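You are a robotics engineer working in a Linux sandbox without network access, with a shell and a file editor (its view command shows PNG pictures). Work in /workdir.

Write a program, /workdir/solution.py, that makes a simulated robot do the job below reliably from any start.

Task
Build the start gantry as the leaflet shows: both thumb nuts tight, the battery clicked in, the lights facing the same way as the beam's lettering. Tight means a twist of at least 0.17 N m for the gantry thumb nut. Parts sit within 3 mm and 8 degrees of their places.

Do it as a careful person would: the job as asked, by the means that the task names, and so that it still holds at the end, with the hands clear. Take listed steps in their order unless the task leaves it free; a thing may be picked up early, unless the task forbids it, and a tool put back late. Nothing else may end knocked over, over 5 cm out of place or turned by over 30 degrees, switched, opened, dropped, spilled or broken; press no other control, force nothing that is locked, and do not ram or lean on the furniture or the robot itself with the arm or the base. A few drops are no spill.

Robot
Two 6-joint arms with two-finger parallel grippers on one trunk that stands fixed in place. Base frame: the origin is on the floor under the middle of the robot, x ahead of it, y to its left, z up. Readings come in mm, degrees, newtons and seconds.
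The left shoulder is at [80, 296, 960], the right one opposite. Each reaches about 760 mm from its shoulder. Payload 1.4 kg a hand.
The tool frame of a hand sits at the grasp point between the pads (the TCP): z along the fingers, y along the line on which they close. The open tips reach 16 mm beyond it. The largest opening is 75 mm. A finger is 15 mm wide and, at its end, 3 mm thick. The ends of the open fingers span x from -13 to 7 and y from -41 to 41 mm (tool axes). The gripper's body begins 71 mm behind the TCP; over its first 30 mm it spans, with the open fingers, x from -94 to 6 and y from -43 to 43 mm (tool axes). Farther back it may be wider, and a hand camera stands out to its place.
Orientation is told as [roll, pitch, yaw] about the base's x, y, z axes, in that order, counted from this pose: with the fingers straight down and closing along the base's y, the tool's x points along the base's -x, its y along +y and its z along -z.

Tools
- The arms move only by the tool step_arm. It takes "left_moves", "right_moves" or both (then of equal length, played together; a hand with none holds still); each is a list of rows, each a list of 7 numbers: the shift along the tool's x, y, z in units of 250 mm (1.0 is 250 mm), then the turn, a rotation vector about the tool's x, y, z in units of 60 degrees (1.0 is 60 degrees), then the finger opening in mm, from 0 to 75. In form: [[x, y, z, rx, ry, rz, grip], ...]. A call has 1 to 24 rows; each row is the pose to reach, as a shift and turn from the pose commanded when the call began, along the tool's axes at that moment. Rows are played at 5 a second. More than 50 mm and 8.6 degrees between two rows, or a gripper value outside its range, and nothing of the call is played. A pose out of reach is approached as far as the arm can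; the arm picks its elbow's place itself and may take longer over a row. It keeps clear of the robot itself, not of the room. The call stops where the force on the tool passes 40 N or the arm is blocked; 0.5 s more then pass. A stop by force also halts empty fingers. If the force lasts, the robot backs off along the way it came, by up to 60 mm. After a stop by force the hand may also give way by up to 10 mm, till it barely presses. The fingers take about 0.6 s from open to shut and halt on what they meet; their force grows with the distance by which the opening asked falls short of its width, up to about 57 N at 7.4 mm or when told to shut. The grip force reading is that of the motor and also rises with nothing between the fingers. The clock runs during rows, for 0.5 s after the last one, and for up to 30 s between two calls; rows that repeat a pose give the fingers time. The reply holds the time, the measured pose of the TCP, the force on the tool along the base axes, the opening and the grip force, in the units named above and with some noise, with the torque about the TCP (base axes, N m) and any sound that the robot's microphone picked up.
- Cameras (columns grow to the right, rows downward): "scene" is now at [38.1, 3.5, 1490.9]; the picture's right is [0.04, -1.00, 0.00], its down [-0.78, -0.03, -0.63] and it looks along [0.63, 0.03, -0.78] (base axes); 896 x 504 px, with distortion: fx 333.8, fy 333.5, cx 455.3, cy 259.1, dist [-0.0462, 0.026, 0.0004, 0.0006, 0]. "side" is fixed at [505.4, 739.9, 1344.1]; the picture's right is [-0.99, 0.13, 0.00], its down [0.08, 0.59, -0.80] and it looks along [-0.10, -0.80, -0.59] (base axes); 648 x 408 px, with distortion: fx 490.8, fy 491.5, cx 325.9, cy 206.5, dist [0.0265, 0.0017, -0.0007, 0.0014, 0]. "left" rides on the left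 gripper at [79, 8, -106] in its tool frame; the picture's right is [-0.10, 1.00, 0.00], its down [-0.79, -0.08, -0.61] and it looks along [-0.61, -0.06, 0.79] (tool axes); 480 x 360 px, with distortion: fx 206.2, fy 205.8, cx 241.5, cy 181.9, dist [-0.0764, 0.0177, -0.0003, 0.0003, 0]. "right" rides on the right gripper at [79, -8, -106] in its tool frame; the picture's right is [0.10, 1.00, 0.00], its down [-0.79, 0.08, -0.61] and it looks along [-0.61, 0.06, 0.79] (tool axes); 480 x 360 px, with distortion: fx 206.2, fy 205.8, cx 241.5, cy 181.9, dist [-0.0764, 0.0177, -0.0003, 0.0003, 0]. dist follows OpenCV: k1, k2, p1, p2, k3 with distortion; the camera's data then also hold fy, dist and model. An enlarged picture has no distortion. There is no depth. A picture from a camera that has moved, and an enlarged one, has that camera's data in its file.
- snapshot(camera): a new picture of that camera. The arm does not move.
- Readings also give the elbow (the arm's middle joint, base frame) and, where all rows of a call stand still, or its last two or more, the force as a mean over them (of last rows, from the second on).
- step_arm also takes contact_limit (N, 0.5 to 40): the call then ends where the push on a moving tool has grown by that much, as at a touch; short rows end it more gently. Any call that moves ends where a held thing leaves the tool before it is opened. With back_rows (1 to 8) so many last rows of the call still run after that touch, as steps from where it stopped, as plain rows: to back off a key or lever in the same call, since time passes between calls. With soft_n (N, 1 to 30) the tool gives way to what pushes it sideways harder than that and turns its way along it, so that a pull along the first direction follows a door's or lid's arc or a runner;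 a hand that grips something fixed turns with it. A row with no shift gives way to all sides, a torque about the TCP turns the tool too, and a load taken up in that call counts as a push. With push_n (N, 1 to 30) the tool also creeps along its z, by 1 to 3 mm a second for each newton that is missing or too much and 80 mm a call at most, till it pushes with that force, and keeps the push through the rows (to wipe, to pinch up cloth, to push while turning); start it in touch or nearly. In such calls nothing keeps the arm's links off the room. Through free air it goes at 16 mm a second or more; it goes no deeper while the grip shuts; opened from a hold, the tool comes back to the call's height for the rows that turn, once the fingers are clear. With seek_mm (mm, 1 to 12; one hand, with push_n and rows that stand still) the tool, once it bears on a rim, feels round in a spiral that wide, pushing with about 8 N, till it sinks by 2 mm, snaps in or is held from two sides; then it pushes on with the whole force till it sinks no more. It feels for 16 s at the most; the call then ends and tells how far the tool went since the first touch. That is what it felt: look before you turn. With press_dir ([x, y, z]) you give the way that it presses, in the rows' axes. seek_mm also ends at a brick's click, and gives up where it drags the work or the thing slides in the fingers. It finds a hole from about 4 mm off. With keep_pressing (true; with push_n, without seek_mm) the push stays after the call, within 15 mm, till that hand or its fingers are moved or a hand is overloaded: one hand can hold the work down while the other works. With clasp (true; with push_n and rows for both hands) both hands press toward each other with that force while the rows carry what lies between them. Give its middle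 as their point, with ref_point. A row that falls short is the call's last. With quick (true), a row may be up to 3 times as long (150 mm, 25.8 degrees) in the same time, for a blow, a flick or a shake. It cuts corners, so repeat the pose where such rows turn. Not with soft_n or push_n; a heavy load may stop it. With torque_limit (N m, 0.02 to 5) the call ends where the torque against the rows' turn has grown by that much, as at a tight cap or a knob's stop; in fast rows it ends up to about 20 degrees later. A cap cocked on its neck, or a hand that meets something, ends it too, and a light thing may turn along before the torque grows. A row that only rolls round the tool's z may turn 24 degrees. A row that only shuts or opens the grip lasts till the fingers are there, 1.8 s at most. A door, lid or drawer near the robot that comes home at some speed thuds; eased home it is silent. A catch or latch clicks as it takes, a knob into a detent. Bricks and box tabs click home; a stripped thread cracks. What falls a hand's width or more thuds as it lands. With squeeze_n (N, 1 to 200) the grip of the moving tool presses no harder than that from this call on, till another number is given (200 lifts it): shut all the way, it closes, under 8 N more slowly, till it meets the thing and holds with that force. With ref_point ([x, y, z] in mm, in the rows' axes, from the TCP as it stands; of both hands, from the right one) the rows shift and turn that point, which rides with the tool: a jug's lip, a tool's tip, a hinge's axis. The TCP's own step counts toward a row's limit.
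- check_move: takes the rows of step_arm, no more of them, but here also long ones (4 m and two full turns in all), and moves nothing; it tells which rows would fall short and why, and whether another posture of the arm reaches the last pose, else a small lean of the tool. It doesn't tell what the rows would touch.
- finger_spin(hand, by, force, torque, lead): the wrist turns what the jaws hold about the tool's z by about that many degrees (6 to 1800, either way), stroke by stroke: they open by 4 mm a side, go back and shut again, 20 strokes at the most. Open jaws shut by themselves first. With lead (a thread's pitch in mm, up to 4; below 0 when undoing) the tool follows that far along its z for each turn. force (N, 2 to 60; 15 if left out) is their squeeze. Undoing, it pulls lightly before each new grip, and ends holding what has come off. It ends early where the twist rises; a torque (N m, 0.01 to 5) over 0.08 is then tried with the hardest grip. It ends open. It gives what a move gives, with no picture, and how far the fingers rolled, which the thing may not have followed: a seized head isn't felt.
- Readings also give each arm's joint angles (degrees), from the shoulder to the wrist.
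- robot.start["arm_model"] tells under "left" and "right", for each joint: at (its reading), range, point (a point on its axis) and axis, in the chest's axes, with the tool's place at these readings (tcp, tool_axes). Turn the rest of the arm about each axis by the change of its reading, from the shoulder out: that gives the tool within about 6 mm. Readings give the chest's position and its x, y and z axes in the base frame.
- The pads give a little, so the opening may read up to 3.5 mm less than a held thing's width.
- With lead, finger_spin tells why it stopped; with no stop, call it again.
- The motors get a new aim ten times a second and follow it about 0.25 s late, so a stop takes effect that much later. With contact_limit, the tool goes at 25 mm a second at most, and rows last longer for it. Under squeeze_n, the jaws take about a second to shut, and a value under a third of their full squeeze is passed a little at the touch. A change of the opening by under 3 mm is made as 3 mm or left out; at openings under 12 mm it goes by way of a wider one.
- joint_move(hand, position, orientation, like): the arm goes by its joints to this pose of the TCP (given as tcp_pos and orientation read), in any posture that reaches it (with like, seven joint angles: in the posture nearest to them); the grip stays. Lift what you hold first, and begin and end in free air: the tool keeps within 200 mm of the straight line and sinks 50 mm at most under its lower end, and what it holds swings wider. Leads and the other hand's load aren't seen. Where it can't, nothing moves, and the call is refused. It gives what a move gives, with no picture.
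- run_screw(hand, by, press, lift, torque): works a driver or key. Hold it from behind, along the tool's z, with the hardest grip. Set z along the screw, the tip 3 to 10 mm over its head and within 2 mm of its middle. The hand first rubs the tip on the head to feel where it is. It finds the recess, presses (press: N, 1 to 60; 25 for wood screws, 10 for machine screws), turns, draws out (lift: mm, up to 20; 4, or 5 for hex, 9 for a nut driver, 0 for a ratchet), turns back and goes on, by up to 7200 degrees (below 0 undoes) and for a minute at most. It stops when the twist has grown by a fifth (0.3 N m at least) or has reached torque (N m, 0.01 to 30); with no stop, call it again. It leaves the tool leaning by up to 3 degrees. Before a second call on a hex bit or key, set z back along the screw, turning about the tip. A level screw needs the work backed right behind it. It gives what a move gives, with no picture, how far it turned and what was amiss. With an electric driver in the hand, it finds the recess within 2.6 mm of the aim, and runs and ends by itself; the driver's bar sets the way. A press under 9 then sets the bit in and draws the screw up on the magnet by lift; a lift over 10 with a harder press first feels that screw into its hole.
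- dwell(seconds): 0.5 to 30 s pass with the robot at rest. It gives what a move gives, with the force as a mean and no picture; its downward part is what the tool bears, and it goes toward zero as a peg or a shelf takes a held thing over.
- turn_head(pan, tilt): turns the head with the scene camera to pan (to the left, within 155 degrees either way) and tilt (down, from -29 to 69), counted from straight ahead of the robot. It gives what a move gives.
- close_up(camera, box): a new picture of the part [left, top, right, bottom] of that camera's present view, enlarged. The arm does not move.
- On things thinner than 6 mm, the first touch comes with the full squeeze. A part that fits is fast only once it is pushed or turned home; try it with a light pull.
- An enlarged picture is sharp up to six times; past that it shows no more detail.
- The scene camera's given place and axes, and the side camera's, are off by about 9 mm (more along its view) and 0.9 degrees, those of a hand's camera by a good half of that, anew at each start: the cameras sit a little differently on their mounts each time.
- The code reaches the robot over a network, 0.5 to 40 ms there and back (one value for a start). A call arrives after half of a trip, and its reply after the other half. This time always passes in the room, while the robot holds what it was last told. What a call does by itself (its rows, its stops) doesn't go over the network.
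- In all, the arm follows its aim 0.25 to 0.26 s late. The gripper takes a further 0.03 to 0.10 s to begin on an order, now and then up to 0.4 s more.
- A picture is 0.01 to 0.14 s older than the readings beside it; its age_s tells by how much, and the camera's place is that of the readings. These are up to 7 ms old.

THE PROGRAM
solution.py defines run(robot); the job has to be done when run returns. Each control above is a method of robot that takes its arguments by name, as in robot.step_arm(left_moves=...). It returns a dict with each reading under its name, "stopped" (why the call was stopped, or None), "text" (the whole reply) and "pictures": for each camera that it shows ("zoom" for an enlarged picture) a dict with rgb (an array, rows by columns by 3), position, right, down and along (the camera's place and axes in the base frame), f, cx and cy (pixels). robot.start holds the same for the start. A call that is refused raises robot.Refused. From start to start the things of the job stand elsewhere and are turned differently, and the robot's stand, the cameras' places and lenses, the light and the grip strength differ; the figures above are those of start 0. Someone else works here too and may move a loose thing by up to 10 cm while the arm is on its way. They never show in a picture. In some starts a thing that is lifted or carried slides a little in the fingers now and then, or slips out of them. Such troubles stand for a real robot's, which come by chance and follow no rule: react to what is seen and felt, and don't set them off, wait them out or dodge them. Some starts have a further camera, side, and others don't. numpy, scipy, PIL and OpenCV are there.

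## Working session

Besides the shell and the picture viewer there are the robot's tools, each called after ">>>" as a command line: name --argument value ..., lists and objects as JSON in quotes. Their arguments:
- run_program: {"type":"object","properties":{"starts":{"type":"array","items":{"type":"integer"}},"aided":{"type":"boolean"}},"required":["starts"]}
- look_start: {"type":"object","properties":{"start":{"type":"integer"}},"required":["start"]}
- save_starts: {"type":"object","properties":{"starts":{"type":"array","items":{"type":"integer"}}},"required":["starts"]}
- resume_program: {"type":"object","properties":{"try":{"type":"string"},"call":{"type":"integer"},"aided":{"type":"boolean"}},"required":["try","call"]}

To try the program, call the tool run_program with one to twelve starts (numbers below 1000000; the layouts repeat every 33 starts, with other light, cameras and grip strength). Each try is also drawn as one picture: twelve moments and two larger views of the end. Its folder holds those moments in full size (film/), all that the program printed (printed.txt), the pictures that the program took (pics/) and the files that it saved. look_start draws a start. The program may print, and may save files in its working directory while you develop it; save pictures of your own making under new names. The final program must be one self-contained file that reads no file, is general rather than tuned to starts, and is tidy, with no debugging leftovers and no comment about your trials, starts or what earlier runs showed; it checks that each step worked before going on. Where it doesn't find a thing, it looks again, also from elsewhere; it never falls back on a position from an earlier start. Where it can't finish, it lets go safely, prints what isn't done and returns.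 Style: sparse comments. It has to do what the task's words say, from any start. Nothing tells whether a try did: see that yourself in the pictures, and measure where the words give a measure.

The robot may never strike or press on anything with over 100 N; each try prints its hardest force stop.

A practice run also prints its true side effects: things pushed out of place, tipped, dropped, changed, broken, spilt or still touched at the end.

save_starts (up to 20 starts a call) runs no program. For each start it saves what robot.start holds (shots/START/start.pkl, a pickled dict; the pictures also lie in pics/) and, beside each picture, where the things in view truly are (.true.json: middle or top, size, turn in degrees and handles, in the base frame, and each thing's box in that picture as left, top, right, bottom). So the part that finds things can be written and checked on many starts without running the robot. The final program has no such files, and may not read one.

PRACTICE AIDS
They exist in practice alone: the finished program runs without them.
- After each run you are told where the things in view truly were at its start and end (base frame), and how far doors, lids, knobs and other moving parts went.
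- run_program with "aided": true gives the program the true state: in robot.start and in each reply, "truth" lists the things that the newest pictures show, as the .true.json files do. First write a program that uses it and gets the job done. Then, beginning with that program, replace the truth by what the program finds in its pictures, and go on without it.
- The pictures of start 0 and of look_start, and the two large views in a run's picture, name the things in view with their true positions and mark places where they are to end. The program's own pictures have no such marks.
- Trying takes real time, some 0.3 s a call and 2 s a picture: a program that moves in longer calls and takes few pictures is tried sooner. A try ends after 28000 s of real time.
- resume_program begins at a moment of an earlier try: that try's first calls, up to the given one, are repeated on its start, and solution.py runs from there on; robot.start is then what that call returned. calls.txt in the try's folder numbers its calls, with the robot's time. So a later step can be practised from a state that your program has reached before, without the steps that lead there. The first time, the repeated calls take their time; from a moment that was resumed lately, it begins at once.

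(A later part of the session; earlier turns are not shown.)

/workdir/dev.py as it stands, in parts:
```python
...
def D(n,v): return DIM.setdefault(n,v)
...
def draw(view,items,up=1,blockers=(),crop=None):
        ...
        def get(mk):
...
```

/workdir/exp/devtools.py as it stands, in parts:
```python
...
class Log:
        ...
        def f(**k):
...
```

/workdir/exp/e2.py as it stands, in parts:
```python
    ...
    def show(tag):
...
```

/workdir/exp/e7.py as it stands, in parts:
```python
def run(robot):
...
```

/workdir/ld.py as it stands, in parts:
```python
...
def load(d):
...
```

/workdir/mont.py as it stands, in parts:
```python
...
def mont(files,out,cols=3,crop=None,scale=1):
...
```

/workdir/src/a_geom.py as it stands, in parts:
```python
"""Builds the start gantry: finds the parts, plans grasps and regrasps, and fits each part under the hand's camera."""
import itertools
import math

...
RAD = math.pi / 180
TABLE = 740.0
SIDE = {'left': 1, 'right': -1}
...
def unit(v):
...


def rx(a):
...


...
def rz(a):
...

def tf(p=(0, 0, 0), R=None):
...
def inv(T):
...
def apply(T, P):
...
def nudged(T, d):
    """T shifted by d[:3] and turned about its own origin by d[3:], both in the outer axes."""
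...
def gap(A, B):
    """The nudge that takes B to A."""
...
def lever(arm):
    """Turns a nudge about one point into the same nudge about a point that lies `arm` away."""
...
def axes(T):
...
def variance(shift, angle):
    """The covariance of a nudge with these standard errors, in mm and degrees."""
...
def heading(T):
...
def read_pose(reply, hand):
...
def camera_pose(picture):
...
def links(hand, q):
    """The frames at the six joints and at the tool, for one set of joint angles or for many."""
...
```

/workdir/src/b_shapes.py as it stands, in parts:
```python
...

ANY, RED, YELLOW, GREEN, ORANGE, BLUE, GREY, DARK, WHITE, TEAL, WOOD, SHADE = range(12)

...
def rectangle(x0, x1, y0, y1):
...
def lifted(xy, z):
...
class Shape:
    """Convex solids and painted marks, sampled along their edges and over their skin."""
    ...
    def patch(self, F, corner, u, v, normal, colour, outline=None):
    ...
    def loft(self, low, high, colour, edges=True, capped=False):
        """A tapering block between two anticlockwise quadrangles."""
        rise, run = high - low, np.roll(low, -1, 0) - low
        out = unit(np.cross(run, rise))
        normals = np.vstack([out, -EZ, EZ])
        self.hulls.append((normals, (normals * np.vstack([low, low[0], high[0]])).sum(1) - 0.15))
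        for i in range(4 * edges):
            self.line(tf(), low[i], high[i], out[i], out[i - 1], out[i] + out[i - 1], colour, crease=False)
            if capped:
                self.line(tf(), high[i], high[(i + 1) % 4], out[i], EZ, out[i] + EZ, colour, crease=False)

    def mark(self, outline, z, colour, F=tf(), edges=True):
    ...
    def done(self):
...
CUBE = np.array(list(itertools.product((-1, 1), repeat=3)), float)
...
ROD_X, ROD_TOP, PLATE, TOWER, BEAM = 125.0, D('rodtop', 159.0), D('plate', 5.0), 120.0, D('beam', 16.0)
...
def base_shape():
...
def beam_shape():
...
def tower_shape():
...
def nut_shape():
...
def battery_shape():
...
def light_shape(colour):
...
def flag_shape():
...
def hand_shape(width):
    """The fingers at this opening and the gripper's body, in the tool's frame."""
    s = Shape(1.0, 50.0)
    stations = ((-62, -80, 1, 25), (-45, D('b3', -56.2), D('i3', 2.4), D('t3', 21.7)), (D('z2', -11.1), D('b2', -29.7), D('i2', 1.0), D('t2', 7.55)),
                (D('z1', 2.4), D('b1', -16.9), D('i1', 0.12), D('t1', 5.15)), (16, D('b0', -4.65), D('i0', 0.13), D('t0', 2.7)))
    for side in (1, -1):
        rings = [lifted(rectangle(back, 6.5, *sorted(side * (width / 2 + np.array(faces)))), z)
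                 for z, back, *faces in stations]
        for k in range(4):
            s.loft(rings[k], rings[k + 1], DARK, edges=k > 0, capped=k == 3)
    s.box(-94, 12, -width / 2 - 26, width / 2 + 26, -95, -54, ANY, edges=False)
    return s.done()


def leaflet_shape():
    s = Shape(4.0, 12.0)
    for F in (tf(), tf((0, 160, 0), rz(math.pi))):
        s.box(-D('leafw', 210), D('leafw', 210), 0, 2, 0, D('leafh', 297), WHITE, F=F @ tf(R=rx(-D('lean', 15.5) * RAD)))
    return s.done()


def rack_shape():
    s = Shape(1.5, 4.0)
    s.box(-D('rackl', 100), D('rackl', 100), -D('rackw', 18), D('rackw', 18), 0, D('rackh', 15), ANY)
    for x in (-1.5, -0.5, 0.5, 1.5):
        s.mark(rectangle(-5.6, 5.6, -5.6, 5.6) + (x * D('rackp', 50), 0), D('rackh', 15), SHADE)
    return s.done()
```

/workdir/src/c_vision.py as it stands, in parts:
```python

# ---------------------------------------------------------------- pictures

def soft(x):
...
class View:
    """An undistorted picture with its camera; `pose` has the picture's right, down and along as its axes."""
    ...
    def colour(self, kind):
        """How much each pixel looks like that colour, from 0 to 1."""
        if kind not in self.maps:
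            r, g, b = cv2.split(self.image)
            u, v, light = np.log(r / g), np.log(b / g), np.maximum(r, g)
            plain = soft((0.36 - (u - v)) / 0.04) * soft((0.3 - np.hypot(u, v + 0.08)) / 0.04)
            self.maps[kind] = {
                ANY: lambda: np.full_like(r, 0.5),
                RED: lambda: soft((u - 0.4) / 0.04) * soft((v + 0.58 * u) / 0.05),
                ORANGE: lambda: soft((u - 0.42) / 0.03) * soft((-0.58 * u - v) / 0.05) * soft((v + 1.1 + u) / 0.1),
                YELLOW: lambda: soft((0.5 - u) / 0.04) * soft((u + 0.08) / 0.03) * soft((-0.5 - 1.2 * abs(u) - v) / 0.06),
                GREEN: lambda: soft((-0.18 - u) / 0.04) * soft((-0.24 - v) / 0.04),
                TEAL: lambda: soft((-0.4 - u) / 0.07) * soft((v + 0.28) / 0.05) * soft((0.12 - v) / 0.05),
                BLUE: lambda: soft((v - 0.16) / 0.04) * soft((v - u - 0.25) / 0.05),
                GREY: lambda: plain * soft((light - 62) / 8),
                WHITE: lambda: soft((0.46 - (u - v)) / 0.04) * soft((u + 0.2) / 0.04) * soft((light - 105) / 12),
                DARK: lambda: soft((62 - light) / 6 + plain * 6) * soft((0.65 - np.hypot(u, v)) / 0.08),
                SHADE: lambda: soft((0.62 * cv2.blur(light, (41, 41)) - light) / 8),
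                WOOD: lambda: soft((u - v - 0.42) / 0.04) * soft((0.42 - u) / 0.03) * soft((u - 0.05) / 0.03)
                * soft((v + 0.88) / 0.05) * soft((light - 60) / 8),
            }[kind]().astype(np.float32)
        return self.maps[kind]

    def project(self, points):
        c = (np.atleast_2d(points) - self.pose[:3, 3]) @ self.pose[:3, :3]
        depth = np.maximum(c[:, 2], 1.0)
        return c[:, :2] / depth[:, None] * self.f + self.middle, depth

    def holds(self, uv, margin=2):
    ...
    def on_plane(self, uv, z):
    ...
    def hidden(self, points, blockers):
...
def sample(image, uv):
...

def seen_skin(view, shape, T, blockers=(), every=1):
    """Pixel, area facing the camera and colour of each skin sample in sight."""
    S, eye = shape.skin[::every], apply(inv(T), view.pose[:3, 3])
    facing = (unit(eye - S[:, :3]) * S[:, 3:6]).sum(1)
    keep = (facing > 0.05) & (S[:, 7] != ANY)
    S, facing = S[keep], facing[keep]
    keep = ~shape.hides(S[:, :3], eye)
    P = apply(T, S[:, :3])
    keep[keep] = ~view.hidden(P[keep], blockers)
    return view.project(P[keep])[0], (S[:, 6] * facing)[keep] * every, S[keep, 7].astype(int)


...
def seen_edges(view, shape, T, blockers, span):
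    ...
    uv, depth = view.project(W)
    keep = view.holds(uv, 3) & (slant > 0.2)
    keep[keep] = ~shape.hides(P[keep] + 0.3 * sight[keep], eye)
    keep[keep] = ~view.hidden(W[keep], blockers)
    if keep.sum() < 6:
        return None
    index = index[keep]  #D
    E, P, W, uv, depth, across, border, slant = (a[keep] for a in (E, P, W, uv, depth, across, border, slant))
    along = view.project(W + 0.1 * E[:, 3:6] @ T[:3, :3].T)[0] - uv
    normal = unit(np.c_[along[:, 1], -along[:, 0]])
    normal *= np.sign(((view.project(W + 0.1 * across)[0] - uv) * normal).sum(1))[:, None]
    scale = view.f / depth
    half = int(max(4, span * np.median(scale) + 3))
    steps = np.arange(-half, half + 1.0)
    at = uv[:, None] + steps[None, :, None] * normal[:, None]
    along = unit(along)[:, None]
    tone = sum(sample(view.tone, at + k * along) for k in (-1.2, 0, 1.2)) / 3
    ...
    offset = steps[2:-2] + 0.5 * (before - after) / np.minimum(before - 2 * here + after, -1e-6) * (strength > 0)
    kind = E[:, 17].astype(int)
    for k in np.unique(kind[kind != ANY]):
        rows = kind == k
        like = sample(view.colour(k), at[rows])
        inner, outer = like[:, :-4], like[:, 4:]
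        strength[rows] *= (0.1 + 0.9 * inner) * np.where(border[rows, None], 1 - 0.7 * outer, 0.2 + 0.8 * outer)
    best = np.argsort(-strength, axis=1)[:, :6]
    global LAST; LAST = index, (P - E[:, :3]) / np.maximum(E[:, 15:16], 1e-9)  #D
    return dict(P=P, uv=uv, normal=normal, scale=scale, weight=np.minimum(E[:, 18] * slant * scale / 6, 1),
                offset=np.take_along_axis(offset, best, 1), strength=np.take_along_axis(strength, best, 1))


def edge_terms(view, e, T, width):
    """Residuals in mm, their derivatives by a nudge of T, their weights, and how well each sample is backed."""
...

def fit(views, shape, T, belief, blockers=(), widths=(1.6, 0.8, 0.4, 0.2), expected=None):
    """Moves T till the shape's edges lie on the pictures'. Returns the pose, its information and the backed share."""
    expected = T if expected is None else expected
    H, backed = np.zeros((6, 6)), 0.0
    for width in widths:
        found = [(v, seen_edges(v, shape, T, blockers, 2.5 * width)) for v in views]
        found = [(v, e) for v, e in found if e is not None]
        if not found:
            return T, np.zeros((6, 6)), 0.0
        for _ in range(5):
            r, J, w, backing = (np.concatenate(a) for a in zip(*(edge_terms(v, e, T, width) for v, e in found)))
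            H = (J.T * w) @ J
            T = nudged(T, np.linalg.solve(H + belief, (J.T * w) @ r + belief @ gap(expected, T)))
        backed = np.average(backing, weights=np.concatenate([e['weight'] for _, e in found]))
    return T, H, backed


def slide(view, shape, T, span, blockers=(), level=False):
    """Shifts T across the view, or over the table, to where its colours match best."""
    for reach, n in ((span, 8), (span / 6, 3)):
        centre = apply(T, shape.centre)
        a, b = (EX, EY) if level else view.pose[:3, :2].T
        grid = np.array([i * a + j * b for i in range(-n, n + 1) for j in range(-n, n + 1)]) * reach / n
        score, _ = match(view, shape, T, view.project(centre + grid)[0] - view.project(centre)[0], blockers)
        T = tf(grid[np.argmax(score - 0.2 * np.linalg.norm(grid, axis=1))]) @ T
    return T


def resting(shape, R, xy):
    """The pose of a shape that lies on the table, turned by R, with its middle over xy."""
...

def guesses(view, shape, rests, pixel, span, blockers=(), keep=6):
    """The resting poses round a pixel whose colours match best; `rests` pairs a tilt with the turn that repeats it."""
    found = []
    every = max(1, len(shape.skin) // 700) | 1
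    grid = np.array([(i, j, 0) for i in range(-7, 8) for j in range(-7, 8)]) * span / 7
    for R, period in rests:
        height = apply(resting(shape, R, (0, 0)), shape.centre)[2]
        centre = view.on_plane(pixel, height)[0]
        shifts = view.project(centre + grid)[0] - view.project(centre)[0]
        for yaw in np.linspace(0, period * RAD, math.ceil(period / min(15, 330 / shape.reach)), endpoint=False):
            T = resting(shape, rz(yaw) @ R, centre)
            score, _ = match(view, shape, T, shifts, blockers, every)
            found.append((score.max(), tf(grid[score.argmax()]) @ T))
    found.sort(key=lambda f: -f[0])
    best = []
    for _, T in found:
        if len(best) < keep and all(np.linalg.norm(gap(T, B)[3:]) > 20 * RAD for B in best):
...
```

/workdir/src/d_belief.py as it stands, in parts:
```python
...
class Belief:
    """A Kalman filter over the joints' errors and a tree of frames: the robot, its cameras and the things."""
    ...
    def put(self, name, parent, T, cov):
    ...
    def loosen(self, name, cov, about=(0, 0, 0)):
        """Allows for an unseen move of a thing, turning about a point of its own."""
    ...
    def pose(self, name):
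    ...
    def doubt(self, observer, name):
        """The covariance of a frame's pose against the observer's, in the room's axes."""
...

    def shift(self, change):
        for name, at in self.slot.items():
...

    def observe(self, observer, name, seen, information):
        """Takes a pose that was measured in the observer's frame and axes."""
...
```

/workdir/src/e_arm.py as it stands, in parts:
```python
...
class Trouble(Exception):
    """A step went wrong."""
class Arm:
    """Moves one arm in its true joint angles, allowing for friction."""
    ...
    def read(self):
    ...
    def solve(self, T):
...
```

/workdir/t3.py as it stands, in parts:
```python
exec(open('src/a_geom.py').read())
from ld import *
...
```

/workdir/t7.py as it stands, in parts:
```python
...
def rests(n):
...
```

View /workdir/v/m.png

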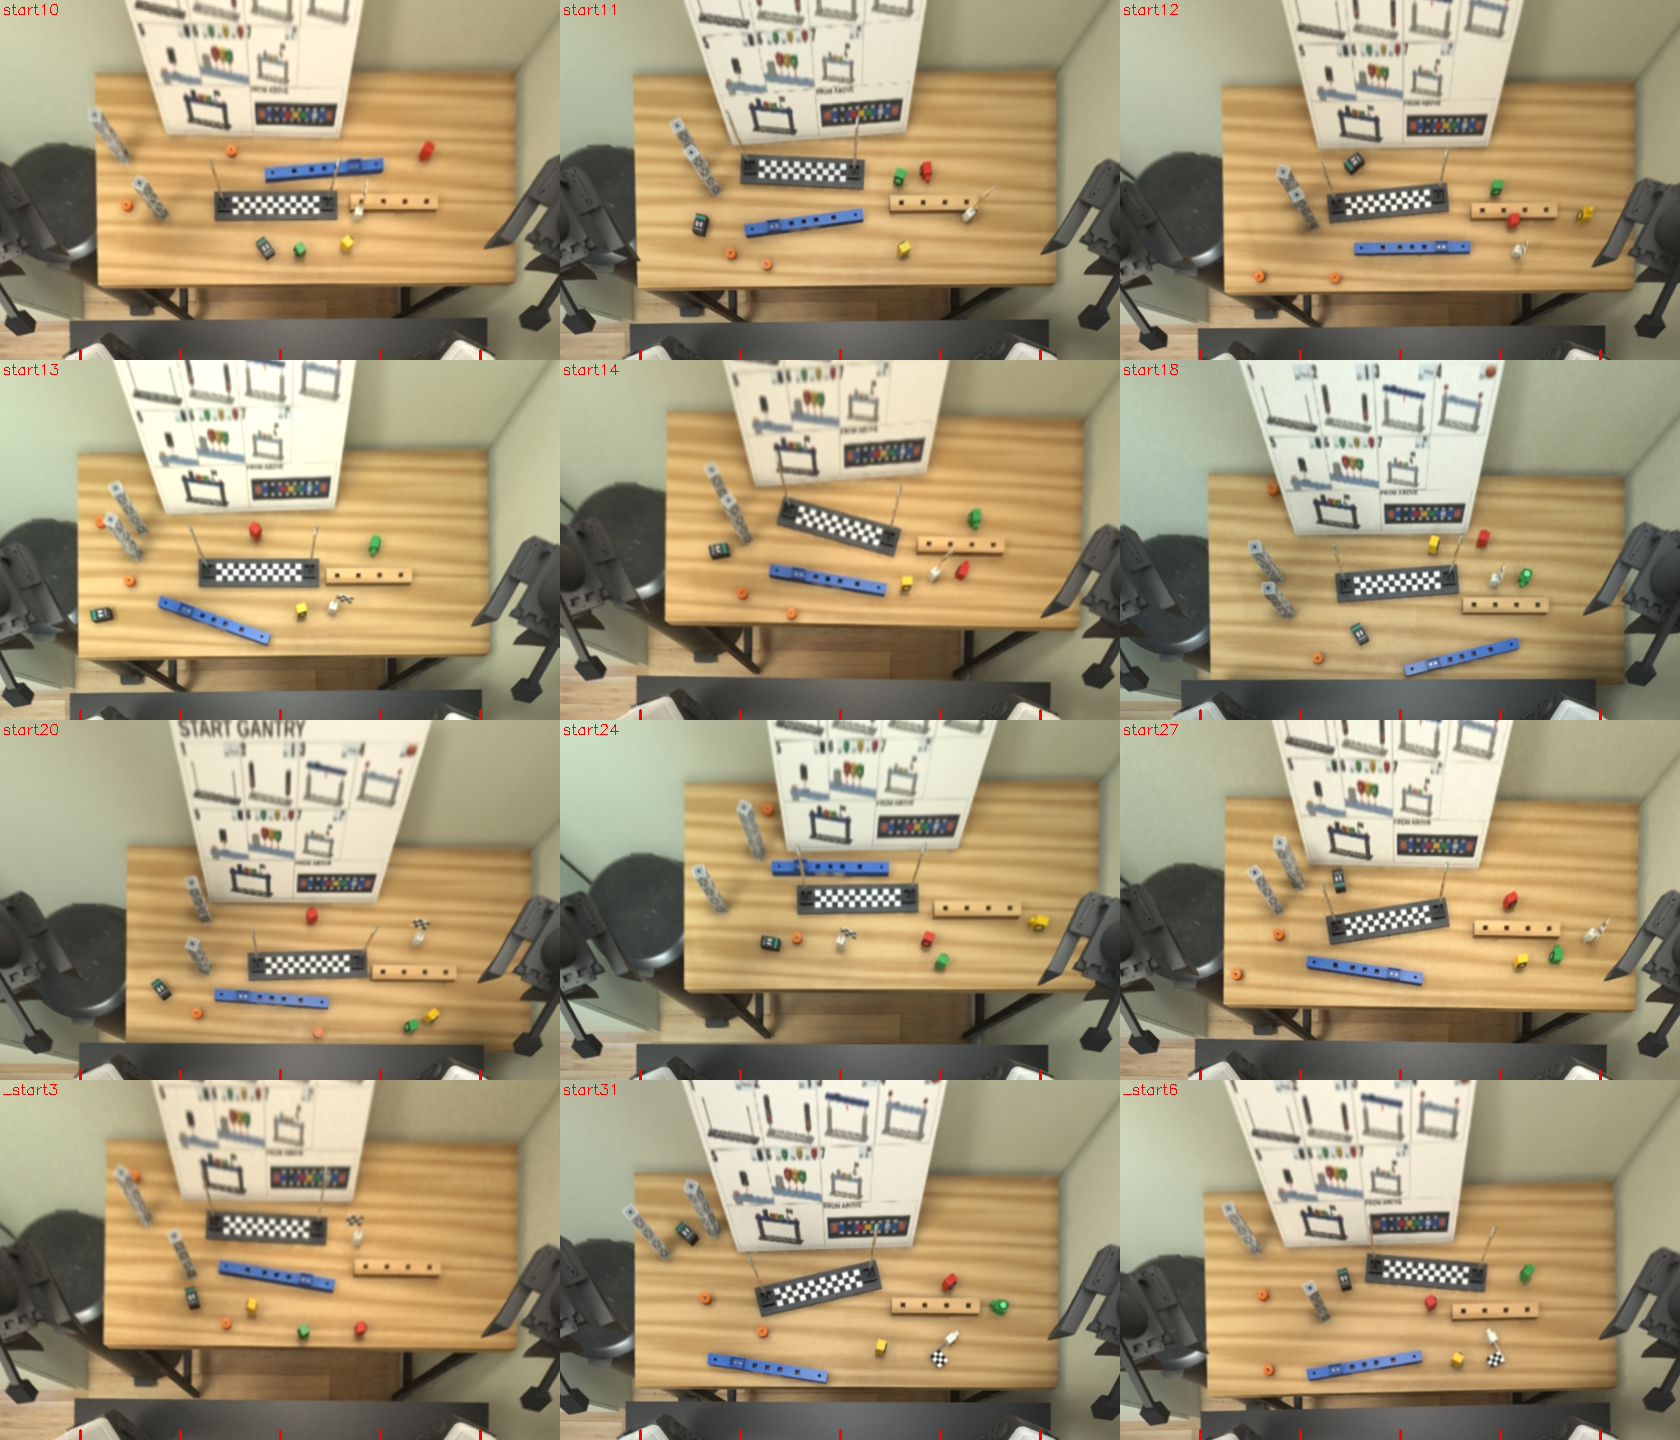

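```bash
cd /workdir && python3 - <<'E'
s=open('src/b_shapes.py').read()
s=s.replace("ANY, RED, YELLOW, GREEN, ORANGE, BLUE, GREY, DARK, WHITE, TEAL, WOOD, SHADE = range(12)",
"ANY, RED, YELLOW, GREEN, ORANGE, BLUE, GREY, DARK, WHITE, TEAL, WOOD, NO_WOOD, SHADE, CHEQUER = range(14)")
s=s.replace("""        for i in range(4 * edges):
            self.line(tf(), low[i]""","""        for i in range(4 * edges):
            top = high[(i + 1) % 4] - high[i]
            self.patch(tf(), low[i] + (run[i] - top) / 4, (run[i] + top) / 2, rise[i] - (run[i] - top) / 2, out[i], colour)
            self.line(tf(), low[i]""")
s=s.replace("    s = Shape(1.0, 50.0)\n","    s = Shape(1.0, 4.0)\n")
i=s.index('def leaflet_shape');s=s[:i]+'''def leaflet_shape():
    s = Shape(4.0, 12.0)
    front = tf(R=rx(-D('lean', 15.5) * RAD))
    for F, z0, z1, colour in ((front, 0, 100, NO_WOOD), (front, 100, D('leafh', 297), ANY),
                              (tf((0, 160, 0), rz(math.pi)) @ front, 0, 297, ANY)):
        s.box(-D('leafw', 210), D('leafw', 210), 0, 2, z0, z1, colour, F=F)
    return s.done()


def rack_shape():
    s = Shape(1.5, 4.0)
    s.box(-D('rackl', 105), D('rackl', 105), -D('rackw', 18), D('rackw', 18), 0, D('rackh', 15), ANY)
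    for x in (-1.5, -0.5, 0.5, 1.5):
        s.mark(rectangle(-D('rackq', 5.6), D('rackq', 5.6), -D('rackq', 5.6), D('rackq', 5.6)) + (x * D('rackp', 52), 0), D('rackh', 15), SHADE)
    return s.done()


def walls_shape():
    """The room's corner, in the frame of the table's far right corner."""
    s = Shape(1e4, 1e4)
    s.box(0, 100, -100, 2000, -700, 1200, ANY, edges=False)
    s.box(-2000, 100, -100, 0, -700, 1200, ANY, edges=False)
    return s.done()
'''
open('src/b_shapes.py','w').write(s)

s=open('src/c_vision.py').read()
s=s.replace("""                SHADE: lambda: soft((0.62 * cv2.blur(light, (41, 41)) - light) / 8),
""","""                SHADE: lambda: soft((0.62 * cv2.blur(light, (41, 41)) - light) / 8),
                CHEQUER: lambda: 2 * np.minimum(*(self.blurred(self.colour(k), 6) for k in (WHITE, DARK))),
                NO_WOOD: lambda: 1 - self.colour(WOOD),
""")
s=s.replace("""    def project(self, points):""","""    def blurred(self, image, mm):
        \"\"\"Blurs by so many millimetres on the table.\"\"\"
        return cv2.GaussianBlur(image, (0, 0), mm * self.f / (1.25 * (self.pose[2, 3] - TABLE)))

    def project(self, points):""")
a=s.index('def seen_skin');b=s.index('    along = view.project(W + 0.1')
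s=s[:a]+'''def model_edges(view, shape, T, blockers):
    """The model's edge samples in sight, with their places, the ways across them and how they are seen."""
    E, eye = shape.edges, apply(inv(T), view.pose[:3, 3])
    sight = unit(eye - E[:, :3])
    f1, f2 = (sight * E[:, 6:9]).sum(1), (sight * E[:, 9:12]).sum(1)
    painted = (E[:, 6:9] * E[:, 9:12]).sum(1) > 0.999
    outline = f1 * f2 < 0
    keep = outline | ((np.minimum(f1, f2) > 0.12) & (E[:, 16] > 0))
    E, sight, border = E[keep], sight[keep], (outline | painted)[keep]
    index = np.nonzero(keep)[0]  #D
    across = np.cross(E[:, 3:6], sight)
    slant = np.linalg.norm(across, axis=1)
    across = unit(across) * np.sign((across * E[:, 12:15]).sum(1))[:, None]
    P = E[:, :3] + E[:, 15:16] * np.where(border[:, None], across, unit(E[:, 12:15]))
    W = apply(T, P)
    keep = view.holds(view.project(W)[0], 3) & (slant > 0.2)
    keep[keep] = ~shape.hides(P[keep] + 0.3 * sight[keep], eye)
    keep[keep] = ~view.hidden(W[keep], blockers)
    global INDEX; INDEX = index[keep]  #D
    return (a[keep] for a in (E, P, across, border, slant))


def probes(view, shape, T, blockers=(), every=1):
    """Pixel, area and colour of the skin samples in sight; with an area below 0, of those round the outline."""
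    S, eye = shape.skin[::every], apply(inv(T), view.pose[:3, 3])
    facing = (unit(eye - S[:, :3]) * S[:, 3:6]).sum(1)
    keep = (facing > 0.05) & (S[:, 7] != ANY)
    keep[keep] = ~shape.hides(S[keep, :3], eye)
    E, P, across, border, slant = (a[::2] for a in model_edges(view, shape, T, ()))
    P = P + 0.9 * shape.grain * across
    outside = border & (E[:, 17] != ANY)
    outside[outside] = ~shape.hides(2 * P[outside] - eye, eye)
    W = apply(T, np.vstack([S[keep, :3], P[outside]]))
    area = np.r_[(S[:, 6] * facing)[keep] * every, -3 * shape.grain * (E[:, 18] * slant)[outside]]
    seen = ~view.hidden(W, blockers)
    return view.project(W[seen])[0], area[seen], np.r_[S[keep, 7], E[outside, 17]][seen].astype(int)


def match(view, shape, T, shifts=np.zeros((1, 2)), blockers=(), every=1):
    """For each shift in pixels: the area that has its expected colour, less the area that has not."""
    uv, area, kind = probes(view, shape, T, blockers, every)
    score = np.zeros(len(shifts))
    for k in np.unique(kind):
        at, own = uv[kind == k][None] + shifts[:, None], area[kind == k]
        score += ((2 * sample(view.colour(k), at) - (own > 0)) * view.holds(at)) @ own
    return score, np.maximum(area, 0) @ view.holds(uv) + 1e-6


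def seen_edges(view, shape, T, blockers, span):
    """The model's edge samples in sight, each with the picture's edges found within `span` mm across it."""
    E, P, across, border, slant = model_edges(view, shape, T, blockers)
    if len(E) < 6:
        return None
    W, across = apply(T, P), across @ T[:3, :3].T
    uv, depth = view.project(W)
'''+s[b:]
s=s.replace("LAST = index,","LAST = INDEX,")
s=s.replace("""weight=np.minimum(E[:, 18] * slant * scale / 6, 1),
""","""length=E[:, 18] * slant,
                weight=np.minimum(E[:, 18] * slant * scale / 6, 1),
""")
a=s.index('def fit(views');b=s.index('def slide')
s=s[:a]+'''Fit = collections.namedtuple('Fit', 'score pose information backed length coloured')


def fit(views, shape, T, prior, blockers=(), width=1.6, expected=None):
    """Moves T till the shape's edges lie on the pictures', starting `width` mm wide; `prior` is an information."""
    expected = T if expected is None else expected
    for width in np.geomspace(width, 0.2, max(2, round(math.log2(width / 0.1)))):
        found = [(v, seen_edges(v, shape, T, blockers, 2.5 * width)) for v in views]
        found = [(v, e) for v, e in found if e is not None]
        if not found:
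            return Fit(-1e3, T, np.zeros((6, 6)), 0.0, 0.0, 0.0)
        for _ in range(5):
            r, J, w, backing = (np.concatenate(a) for a in zip(*(edge_terms(v, e, T, width) for v, e in found)))
            H = (J.T * w) @ J
            T = nudged(T, np.linalg.solve(H + prior, (J.T * w) @ r + prior @ gap(expected, T)))
    length = np.concatenate([e['length'] for _, e in found])
    (colour,), area = match(views[0], shape, T, blockers=blockers)
    off = gap(T, expected)
    return Fit(length @ (backing - 0.5) + colour / 12 - off @ prior @ off, T, H, np.average(backing, weights=length),
               length.sum(), colour / area)


'''+s[b:]
s=s.replace("def guesses(view, shape, rests, pixel, span, blockers=(), keep=6):","def guesses(view, shape, rests, point, span, blockers=(), keep=6):")
s=s.replace("The resting poses round a pixel whose","The resting poses in line with a point whose").replace("centre = view.on_plane(pixel, height)[0]","centre = view.on_plane(view.project(point)[0], height)[0]")
open('src/c_vision.py','w').write(s)
s=open('src/a_geom.py').read().replace("import itertools\n","import collections\nimport functools\nimport itertools\n");open('src/a_geom.py','w').write(s)
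E
cat > src/f_eyes.py <<'E'


# ---------------------------------------------------------------- the things

UPRIGHT, OVER = np.eye(3), rx(math.pi)
FACE_UP, FACE_DOWN, LEFT_DOWN, RIGHT_DOWN = (r(a * RAD) for r, a in ((rx, -90), (rx, 90), (ry, -90), (ry, 90)))
ANY_FACE = [(R, 360) for R in (UPRIGHT, FACE_UP, FACE_DOWN, LEFT_DOWN, RIGHT_DOWN, OVER)]


def spins(n):
    return np.array([tf(R=rz(2 * math.pi * k / n)) for k in range(n)])


class Thing:
    """A shape with the colour that gives it away along a spine, the ways it can rest and those that look the same."""

    def __init__(self, shape, colour, spine, girth, rests, twins=spins(1)):
        self.shape, self.colour, self.girth, self.rests, self.twins = shape, colour, girth, rests, twins
        self.spine = np.atleast_2d(np.array(spine, float))


def all_things():
    def along(a, b, n=8):
        return np.linspace(a, b, n)

    things = {
        'leaflet': Thing(leaflet_shape(), NO_WOOD, along((-180, 8, 30), (180, 8, 30)), 30, [(rz(-110 * RAD), 40)]),
        'base': Thing(base_shape(), CHEQUER, along((-90, 0, 5), (90, 0, 5)), 18, [(UPRIGHT, 180)], spins(2)),
        'beam': Thing(beam_shape(), BLUE, along((-130, 0, 10), (130, 0, 10)), 12, ANY_FACE[:3] + ANY_FACE[5:]),
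        'rack': Thing(rack_shape(), SHADE, along((-78, 0, 15), (78, 0, 15), 4), 5, [(rz(60 * RAD), 60)]),
        'battery': Thing(battery_shape(), DARK, (0, 0, 23), 12, ANY_FACE),
        'flag': Thing(flag_shape(), WHITE, (0, 0, 22), 8, ANY_FACE[:4])}
    for name, colour in (('red', RED), ('yellow', YELLOW), ('green', GREEN)):
        things[name + ' light'] = Thing(light_shape(colour), colour, (0, 0, 26), 11, ANY_FACE)
    for number in '12':
        things['tower ' + number] = Thing(tower_shape(), GREY, along((0, 0, 10), (0, 0, 110)), 11,
                                          [(UPRIGHT, 90), (LEFT_DOWN, 180)],
                                          np.vstack([spins(4), spins(4) @ tf((0, 0, TOWER), OVER)]))
    for number in '12':
        things['nut ' + number] = Thing(nut_shape(), ORANGE, (0, 0, 8), 10, [(UPRIGHT, 1), (FACE_UP, 180)], spins(24))
    return things


# ---------------------------------------------------------------- looking

MOUNT = np.array([79.5, 7.75, -106.35])
SCENE = 'scene camera'
LYING = variance((40, 40, 0.4), (0.4, 0.4, 30))
hand_model = functools.lru_cache(8)(lambda halves: hand_shape(halves / 2))


class Eyes:
    """Takes pictures, and brings the belief in line with what they show."""

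    def __init__(self, robot, belief, arms, things):
        self.robot, self.belief, self.arms, self.things = robot, belief, arms, things
        self.known, self.wood = [], (195, 158, 104)
        self.lenses = {name + ' camera': picture for name, picture in robot.start['pictures'].items()}
        for hand in SIDE:
            M = inv(read_pose(robot.start, hand)) @ camera_pose(self.lenses[hand + ' camera'])
            belief.put(hand + ' camera', hand, tf(MOUNT * (1, SIDE[hand], 1), M[:3, :3]), variance((4.5, 3, 5.5), 0.45))

    def face_table(self):
        self.robot.turn_head(pan=0, tilt=56)
        picture = self.robot.snapshot(camera='scene')['pictures']['scene']
        self.belief.put(SCENE, 'robot', camera_pose(picture), variance(8, 0.8))

    def shape(self, name):
        return hand_model(round(2 * self.arms[name].width)) if name in SIDE else self.things[name].shape

    def corners(self, name):
        return apply(self.belief.pose(name), self.shape(name).corners)

    def picture(self, camera, points=None, margin=0.0):
        """An enlarged picture that holds these points and `margin` mm round them; without points, the whole view."""
        lens, C = self.lenses[camera], self.belief.pose(camera)
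        size = np.array(lens['rgb'].shape[1::-1])
        low, high = np.zeros(2), size
        if points is not None:
            c = apply(inv(C), np.atleast_2d(points))
            depth = np.maximum(c[:, 2:], 20)
            xy = c[:, :2] / depth
            r2 = np.minimum((xy ** 2).sum(1, keepdims=True), 2.5)
            k1, k2 = lens.get('dist', (0, 0))[:2]
            uv = xy * (1 + k1 * r2 + k2 * r2 ** 2) * lens['f'] + (lens['cx'], lens['cy'])
            pad = margin * lens['f'] / depth
            low, high = np.clip((uv - pad).min(0), 0, size), np.clip((uv + pad).max(0), 0, size)
        half = size / 2 * np.clip(((high - low) / size).max(), 1 / 6, 1)
        middle = np.clip((low + high) / 2, half, size - half)
        box = [int(v) for v in np.r_[middle - half, middle + half]]
        view = View(self.robot.close_up(camera=camera.split()[0], box=box)['pictures']['zoom'], C, self.wood)
        view.camera, self.wood = camera, view.wood
        return view

    def blockers(self, view, name, centre, reach):
        """What may stand between the camera and a ball."""
        eye, found = view.pose[:3, 3], []
        way, distance = unit(centre - eye), np.linalg.norm(centre - eye)
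        for other in self.known + list(SIDE):
            if other == name:
                continue
            shape, T = self.shape(other), self.belief.pose(other)
            if other in SIDE and not view.camera.startswith(other):
                shape, T = Balls(*arm_balls(other, self.arms[other].q, self.arms[other].width)), tf()
            d = apply(T, shape.centre) - eye
            t = np.clip(d @ way, 0, distance)
            if np.linalg.norm(d - t * way) < shape.reach + reach * t / distance:
                found.append((shape, T))
        return found

    def spread(self, camera, name):
        """By how many millimetres the thing's outline may be off across the view."""
        T, shape = self.belief.pose(name), self.shape(name)
        cov, eye = self.belief.doubt(camera, name), self.belief.pose(camera)[:3, 3]
        worst = 0.0
        for p in apply(T, shape.centre + 0.5 * np.diag(np.ptp(shape.corners, axis=0))) if name not in SIDE else [T[:3, 3]]:
            way = unit(p - eye)
            A = (np.eye(3) - np.outer(way, way)) @ lever(p - T[:3, 3])[:3]
            worst = max(worst, np.linalg.eigvalsh(A @ cov @ A.T)[-1])
        return math.sqrt(worst)

    def measure(self, views, name, least=0.6):
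        """Fits a known thing in the pictures: True if it is there, False if it isn't, None if it is out of sight."""
        camera, shape, T = views[0].camera, self.shape(name), self.belief.pose(name)
        for view in views:
            view.pose = self.belief.pose(camera)
        blockers = self.blockers(views[0], name, apply(T, shape.centre), shape.reach + 20)
        if probes(views[0], shape, T, blockers, 3)[1].clip(0).sum() < 60:
            return None
        cov, spread = self.belief.doubt(camera, name), self.spread(camera, name)
        prior = np.linalg.inv(3 * cov + variance(0.3, 0.15))
        best = fit(views, shape, T, prior, blockers, np.clip(1.5 * spread, 0.8, 2.4))
        if best.length < 25:
            return None
        if spread > 1.6 or best.backed < least + 0.1:
            sight = unit(T[:3, 3] - views[0].pose[:3, 3])
            twist = 1.2 * math.sqrt(sight @ cov[3:, 3:] @ sight)
            for k in (0, -1, 1) if twist * shape.reach > 3 else (0,):
                start = nudged(T, np.r_[0, 0, 0, k * twist * cov[3:, 3:] @ sight / (sight @ cov[3:, 3:] @ sight)])
                start = slide(views[0], shape, start, 4 + 3 * spread, blockers)
                best = max(best, fit(views, shape, start, prior, blockers, 2.4, T), key=lambda f: f.score)
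        self.trace(views, name, best, blockers)  #D
        if best.backed < least or best.coloured < 0:
            return False
        self.accept(camera, name, best)
        return True

    def accept(self, camera, name, seen):
        C = self.belief.pose(camera)
        noise = np.linalg.inv(seen.information + np.linalg.inv(variance(1e3, 1e3))) + variance(0.1, 0.06)
        off = gap(seen.pose, self.belief.pose(name))
        surprise = off @ np.linalg.solve(self.belief.doubt(camera, name) + noise, off)
        if surprise > 25:
            noise = noise + self.belief.excuse(camera, name, off)
        self.belief.observe(camera, name, inv(C) @ seen.pose, np.linalg.inv(axes(C).T @ noise @ axes(C)))

    def check_fingers(self, hand):
        view = self.picture(hand + ' camera', [apply(self.belief.pose(hand), (0, y, z))
                                               for y in (-40, 40) for z in (-40, 16)], 10)
        return self.measure([view], hand)

    def overview(self):
        return self.picture(SCENE, [(x, y, TABLE) for x in (170, 850) for y in (-620, 560)])

    def find_walls(self, view):
        """Takes the table's far edge and right end for the walls."""
        grid = np.stack(np.meshgrid(np.arange(200, 1000, 4.0), np.arange(-800, 400, 4.0)), -1)
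        uv = view.project(lifted(grid.reshape(-1, 2), TABLE))[0].reshape(grid.shape)
        wood = cv2.morphologyEx((sample(view.colour(WOOD), uv) * view.holds(uv) > 0.5).astype(np.uint8),
                                cv2.MORPH_OPEN, np.ones((7, 7)))
        labels = cv2.connectedComponents(wood)[1]
        P = grid[labels == np.bincount(labels[labels > 0], minlength=2)[1:].argmax() + 1]
        if len(P) < 4000:
            raise Trouble('the table was not seen')
        turns = [rz(a * RAD)[:2, :2] for a in np.arange(-15, 15.1, 0.5)]
        R = min(turns, key=lambda R: np.percentile(P @ R[:, 0], 99.8) - (P @ R[:, 0]).mean())
        corner = R @ (np.percentile(P @ R[:, 0], 99.8), np.percentile(P @ R[:, 1], 0.2))
        self.walls = tf(np.r_[corner, TABLE], rz(heading(R)))

    def suspects(self, view, name, count):
        """The spots on the table where a picture shows the thing's colour, and no known thing accounts for it."""
        thing, free = self.things[name], np.ones(view.size[::-1], np.float32)
        for other in self.known:
            for block, half in self.shape(other).blocks if other != name else ():
                uv, depth = view.project(apply(self.belief.pose(other) @ block, (half + 1.5) * CUBE))
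                if depth.min() > 20:
                    cv2.fillConvexPoly(free, cv2.convexHull(uv.astype(np.int32)), 0)
        heat = view.colour(thing.colour) * free
        heat = view.blurred(heat, 0.6 * thing.girth) - view.blurred(heat, 2 * thing.girth)
        heat *= np.minimum(4 * view.blurred(view.colour(WOOD), 3 * thing.girth), 1)
        step = min(8, thing.girth)
        grid = lifted(np.stack(np.meshgrid(np.arange(150, 900, step), np.arange(-650, 620, step)), -1).reshape(-1, 2), 0)
        inside = apply(inv(self.walls), grid)
        grid = grid[(inside[:, 0] < 0) & (inside[:, 1] > 0)]
        reach = np.linalg.norm(thing.spine[-1] - thing.spine[0]) / 2
        best, spots = np.zeros(len(grid)), grid.copy()
        for R, period in thing.rests[:2 if thing.colour == GREY else 1]:
            level = reach > 0 and abs((R @ unit(thing.spine[-1] - thing.spine[0]))[2]) < 0.5
            span = min(period, 180) * RAD
            for yaw in np.linspace(0, span, math.ceil(span * reach / thing.girth * 1.5) if level else 1, endpoint=False):
                spine = apply(resting(thing.shape, rz(yaw) @ R, (0, 0)), thing.spine)
                uv = view.project((grid[:, None] + spine).reshape(-1, 3))[0].reshape(len(grid), -1, 2)
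                score = np.sqrt((sample(heat, uv.swapaxes(0, 1)).T * view.holds(uv)).clip(0)).mean(1) ** 2
                spots[score > best] = grid[score > best] + spine.mean(0)
                best = np.maximum(best, score)
        found = []
        while len(found) < count and best.max() > 0.03:
            found.append(spots[best.argmax()].copy())
            best[np.linalg.norm((spots - found[-1])[:, :2], axis=1) < 30 + 0.4 * reach] = 0
        return found

    def identify(self, view, name, point, span):
        """The best fit of a thing that rests on the table near a point."""
        thing = self.things[name]
        blockers = self.blockers(view, name, point, thing.shape.reach + span)
        tried = [self.examine(view, name, T, span, blockers)
                 for T in guesses(view, thing.shape, thing.rests, point, span, blockers, min(8, 2 * len(thing.rests)))]
        best = max(tried, key=lambda f: f.score)
        self.trace([view], name, best, blockers, tried)  #D
        return best

    def examine(self, view, name, T, span, blockers):
        shape = self.shape(name)
        T = slide(view, shape, T, span / 5, blockers, level=True)
        prior = np.linalg.inv(variance((8, 8, 4), (2, 2, 12)) + shape.reach / 150 * variance((0, 0, 6), 0))
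        return fit([view], shape, T, prior, blockers, 3.2 if span > 25 else 2.0)

    def find(self, view, name, count=4):
        """Searches a picture for a thing that rests on the table, and looks closer at what may be it."""
        thing, found = self.things[name], []
        view.pose = self.belief.pose(view.camera)
        span = 150 if name == 'leaflet' else 12 + 0.2 * thing.shape.reach
        for point in self.suspects(view, name, count):
            close = self.picture(view.camera, point, span + (1.1 if len(thing.spine) > 1 else 1.5) * thing.shape.reach)
            found.append(self.identify(close, name, point, span))
            if found[-1].backed > 0.7 and found[-1].coloured > 0.3 and found[-1].length > 60:
                break
        found = [f for f in found if f.backed > D('minb', 0.55) and f.coloured > 0 and f.length > 40]
        if found:
            self.lay(view.camera, name, max(found, key=lambda f: f.score))
        return bool(found)

    def lay(self, camera, name, seen):
        """Starts afresh with a thing that was seen resting on the table."""
        shape = self.shape(name)
        R = max((R for R, _ in self.things[name].rests), key=lambda R: R[2] @ seen.pose[2, :3])
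        T = resting(shape, rz(heading(seen.pose[:3, :3] @ R.T)) @ R, apply(seen.pose, shape.centre))
        self.belief.put(name, None, T, np.zeros((6, 6)))
        self.belief.loosen(name, LYING + (R[2, 2] < 0.9) * variance((0, 0, 0.5), (1, 1, 0)), shape.centre)
        self.accept(camera, name, seen)
        if name not in self.known:
            self.known.append(name)
    def trace(self, *a): pass  #D
E
python3 - <<'E'
s=open('/workdir/src/d_belief.py').read()
s=s.replace('''    def shift(self, change):''','''    def excuse(self, observer, name, off):
        """Allows for a sighting that is much farther off than expected. Returns the noise to add to it."""
        cov = np.outer(off, off) + np.diag(off ** 2)
        if name in SIDE:
            return cov
        A = axes(self.pose(self.parent[name]))
        self.loosen(name, A.T @ cov @ A)
        return 0 * cov

    def shift(self, change):''')
open('/workdir/src/d_belief.py','w').write(s)
E
cat > src/g_plan.py <<'E'


# ---------------------------------------------------------------- room to move

FINGER = np.array([(16, -4.65, 2.7), (2.4, -16.9, 5.15), (-11, -29.7, 7.6), (-45, -56, 21.7), (-62, -80, 25)])
BODY = np.array([(-44, 0, z, 33) for z in (-110, -140, -170)] + [(90, 0, -118, 24), (60, 0, -125, 14), (35, 0, -128, 14),
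                                                                  (10, 0, -130, 14)], float)
LIMBS = ((1, (0, 0, 264), 50), (2, (80, 0, 50), 45), (2, (160, 0, 60), 42), (3, (0, 0, 0), 45), (3, (35, 0, 55), 38),
         (3, (74, 0, 20), 38), (3, (74, 0, 68), 36))


@functools.lru_cache(32)
def hand_balls(width):
    """Balls that fill the hand, as x, y, z and radius in the tool's frame; the fingers' come first."""
    balls = []
    for z, n in ((14.6, 3), (8.5, 3), (2.4, 4), (-4, 4), (-11, 4), (-21, 4), (-32, 4), (-45, 3)):
        back, thick = (np.interp(z, FINGER[::-1, 0], FINGER[::-1, k]) for k in (1, 2))
        balls += [(x, side * (width + thick) / 2, z, thick / 2) for side in (1, -1)
                  for x in np.linspace(back + thick / 2, 6.5 - thick / 2, n)]
    half = max(43, width / 2 + 25) - 16
    balls += [(x, y, -76, 20) for x in np.linspace(-77, -11, 4) for y in np.linspace(-half, half, 4)]
    return np.vstack([balls, BODY])


FINGER_BALLS = 58


def arm_balls(hand, q, width, load=np.zeros((0, 4))):
    """The middles and radii of the balls that fill an arm and its load, for one set of joint angles or for many."""
    frames, own = links(hand, q), np.vstack([hand_balls(round(width)), load])
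    P = own[:, :3] @ frames[6][..., :3, :3].swapaxes(-1, -2) + frames[6][..., None, :3, 3]
    limbs = np.stack([frames[j][..., :3, :3] @ np.array(p, float) + frames[j][..., :3, 3] for j, p, _ in LIMBS], -2)
    return np.concatenate([P, limbs], -2), np.r_[own[:, 3], [r for _, _, r in LIMBS]]


class Balls:
    """An arm as something that hides things."""

    def __init__(self, P, radii):
        self.P, self.radii = P[::2], np.maximum(radii[::2], 5) + 6
        self.centre = (P.min(0) + P.max(0)) / 2
        self.reach = np.linalg.norm(P - self.centre, axis=1).max() + 50

    def hides(self, points, eye):
        rays, d = points - eye, self.P - eye
        lengths = (rays ** 2).sum(1)[:, None]
        along = rays @ d.T
        t = np.clip(along / lengths, 0, 1)
        return ((d ** 2).sum(1) - 2 * t * along + t * t * lengths < self.radii ** 2).any(1)
E
cat > mock.py <<'E'
from dev import *
class Mock:
    """scene camera from the stitched 5x tiles of a 011/012 run"""
    Refused=Exception
    def __init__(s,d):
        log=load(d);s.log=log;s.snap=[r for n,k,r in log if n=='snapshot'][0];s.truth=s.snap['truth']
        s.start=dict(log[0][2]);s.start.update({k:v for k,v in s.snap['last'].items() if k.startswith(('left','right'))})
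        for h in SIDE: s.start[h+'_tcp_pos0']=0
        s.start['pictures']={c:dict(p,rgb=np.zeros((504,896,3) if c=='scene' else (360,480,3),np.uint8)) for c,p in log[0][2]['pics'].items()}
        s.tiles=[(r['cam'],cv2.imread(r['file'])[...,::-1]) for n,k,r in log if n=='close_up' and k['camera']=='scene'];s.n=0
        s.wide=cv2.imread(s.snap['file'])[...,::-1]
    def turn_head(s,**k): return {}
    def snapshot(s,camera): return {'pictures':{'scene':s.snap['cam']}}
    def close_up(s,camera,box):
        s.n+=1;c=s.snap['cam'];K=np.array([[c['f'],0,c['cx']],[0,c['fy'],c['cy']],[0,0,1]]);dist=np.array(c['dist'],float)
        p=cv2.undistortPoints(np.array(box,float).reshape(2,1,2),K,dist).reshape(2,2);f=896/(p[1,0]-p[0,0]);m=p.mean(0);cx,cy=448-m[0]*f,252-m[1]*f
        g=np.stack(np.meshgrid((np.arange(896)-cx)/f,(np.arange(504)-cy)/f),-1);r2=(g**2).sum(-1,keepdims=True)
        out=sample(np.ascontiguousarray(s.wide),g*(1+dist[0]*r2+dist[1]*r2**2)*(c['f'],c['fy'])+(c['cx'],c['cy']))
        for t,im in s.tiles:
            uv=g*t['f']+(t['cx'],t['cy']);ok=((uv>0)&(uv<(895,503))).all(-1)
            if ok.any(): out[ok]=sample(cv2.GaussianBlur(im,(0,0),.4*t['f']/f) if t['f']>1.5*f else np.ascontiguousarray(im),uv)[ok]
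        return {'pictures':{'zoom':dict(rgb=out,f=f,cx=cx,cy=cy)}}
TN={'base':'gantry base','beam':'gantry beam','tower':'truss tower','nut':'gantry thumb nut','battery':'block battery','red':'red start light','yellow':'yellow start light','green':'green start light','flag':'chequered flag'}
def truth_of(th,name,p):
    c=[t for t in th if t['name']==TN.get(name.split()[0])]
    return min(c,key=lambda t:np.linalg.norm(np.array(t['centre'])-p)) if c else None
E
cat > t14.py <<'E'
from mock import *
things=all_things();ims=[];ALL=[]
for d in sorted(glob.glob('runs/01[12]_*')):
    if sys.argv[1:] and d.split('start')[1] not in sys.argv[1:]: continue
    t0=time.time();r=Mock(d);b=Belief();A={h:Arm(r,b,h) for h in SIDE};e=Eyes(r,b,A,things);e.face_table();v=e.overview();e.find_walls(v);tr={}
    e.trace=lambda views,name,best,bl,tried=():tr.setdefault(name,[]).append((views[0],best,tried,bl))
    line=[]
    for name in things:
        ok=e.find(v,name)
        if not ok: line.append(f'{name}:NONE'+str([(round(x[1].backed,2),round(x[1].coloured,2)) for x in tr.get(name,[])]).replace('np.float64',''));continue
        T=b.pose(name);c=apply(T,things[name].shape.centre);t=truth_of(r.truth,name,c);vw,f,tried,bl=max(tr[name],key=lambda x:x[1].score)
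        ALL.append((d,name,f,t,T))
        s=f'{name[:3]} {f.backed:.2f}/{f.coloured:.2f}'+(f'#{len(tr[name])}' if len(tr[name])>1 else '')
        if t:
            err=np.linalg.norm(c-t['centre']);tilt=math.degrees(math.acos(np.clip(T[2,2],-1,1)));dy=(heading(T)/RAD-t['yaw']+180)%360-180
            if err>28 or ('bat' not in name and abs(tilt-(t['tilt'] or 0))>15) or (not t['tilt'] and name.split()[0] in('red','yellow','green','flag','beam') and abs(dy)>8): s+=f' BAD(e{err:.0f} t{tilt:.0f}/{t["tilt"]} y{dy:.0f})'
        line.append(s)
    print(d[-7:],f'{time.time()-t0:.0f}s n{r.n}',' | '.join(line),flush=True)
    v.pose=b.pose(SCENE);im=draw(v,[(things[n].shape,b.pose(n)) for n in e.known])
    cv2.polylines(im,[v.project(apply(e.walls,[(0,900,0),(0,0,0),(-450,0,0)]))[0].astype(np.int32)],False,(0,0,255));ims.append(im)
pickle.dump(ALL,open('v/survey.pkl','wb'));mont(ims[:6],'v/m.png',2)
E
python3 t14.py 10 11 12 13
```

```text
start10 15s n21 lea 0.58/0.97#4 | bas 0.84/0.56 | bea 0.88/0.89 | rac 0.79/0.78 | bat 0.72/0.76#2 BAD(e233 t90/90 y148) | flag:NONE[((0.49), (0.68)), ((0.33), (0.33)), ((0.45), (-0.33)), ((0.88), (-1.04))] | red 0.75/0.77 | yel 0.75/0.78 | gre 0.78/0.63 | tow 0.78/0.93 | tow 0.79/0.79 | nut 0.81/0.93 | nut 0.75/0.94
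start11 15s n18 leaflet:NONE[((0.39), (0.24)), ((0.22), (0.27)), ((0.39), (0.24)), ((0.21), (-0.08))] | bas 0.86/0.68 | bea 0.74/0.54 BAD(e13 t180/0 y1) | rac 0.82/0.94 | bat 0.71/0.78#2 BAD(e203 t91/90 y-162) | fla 0.76/0.76 BAD(e35 t0/0 y-179) | red 0.77/0.72 | yel 0.84/0.80 | gre 0.72/0.76 | tow 0.78/0.72 | tow 0.74/0.47 BAD(e424 t89/0 y-158) | nut 0.74/0.87 | nut 0.73/0.96
start12 30s n28 lea 0.60/0.94#4 | bas 0.84/0.60#2 | bea 0.78/0.69 | rac 0.80/0.92 | bat 0.69/0.74#4 BAD(e379 t90/90 y51) | fla 0.84/0.90 | red 0.78/0.65 | yel 0.66/0.78#3 | gre 0.68/0.66#2 | tow 0.77/0.81#2 | tower 2:NONE[((0.39), (0.54)), ((0.65), (-1.05)), ((0.34), (0.45)), ((0.33), (0.42))] | nut 0.73/0.93 | nut 0.74/0.92
start13 38s n23 lea 0.59/0.98#4 | bas 0.84/0.58 | bea 0.70/0.75#4 | rac 0.84/0.94 | bat 0.70/0.76#4 BAD(e222 t91/90 y83) | fla 0.87/0.79 | red 0.73/0.43 | yel 0.72/0.76 | gre 0.71/0.72 | tow 0.81/0.97 | tow 0.84/0.96 | nut 0.74/0.91 | nut 0.76/0.90
```

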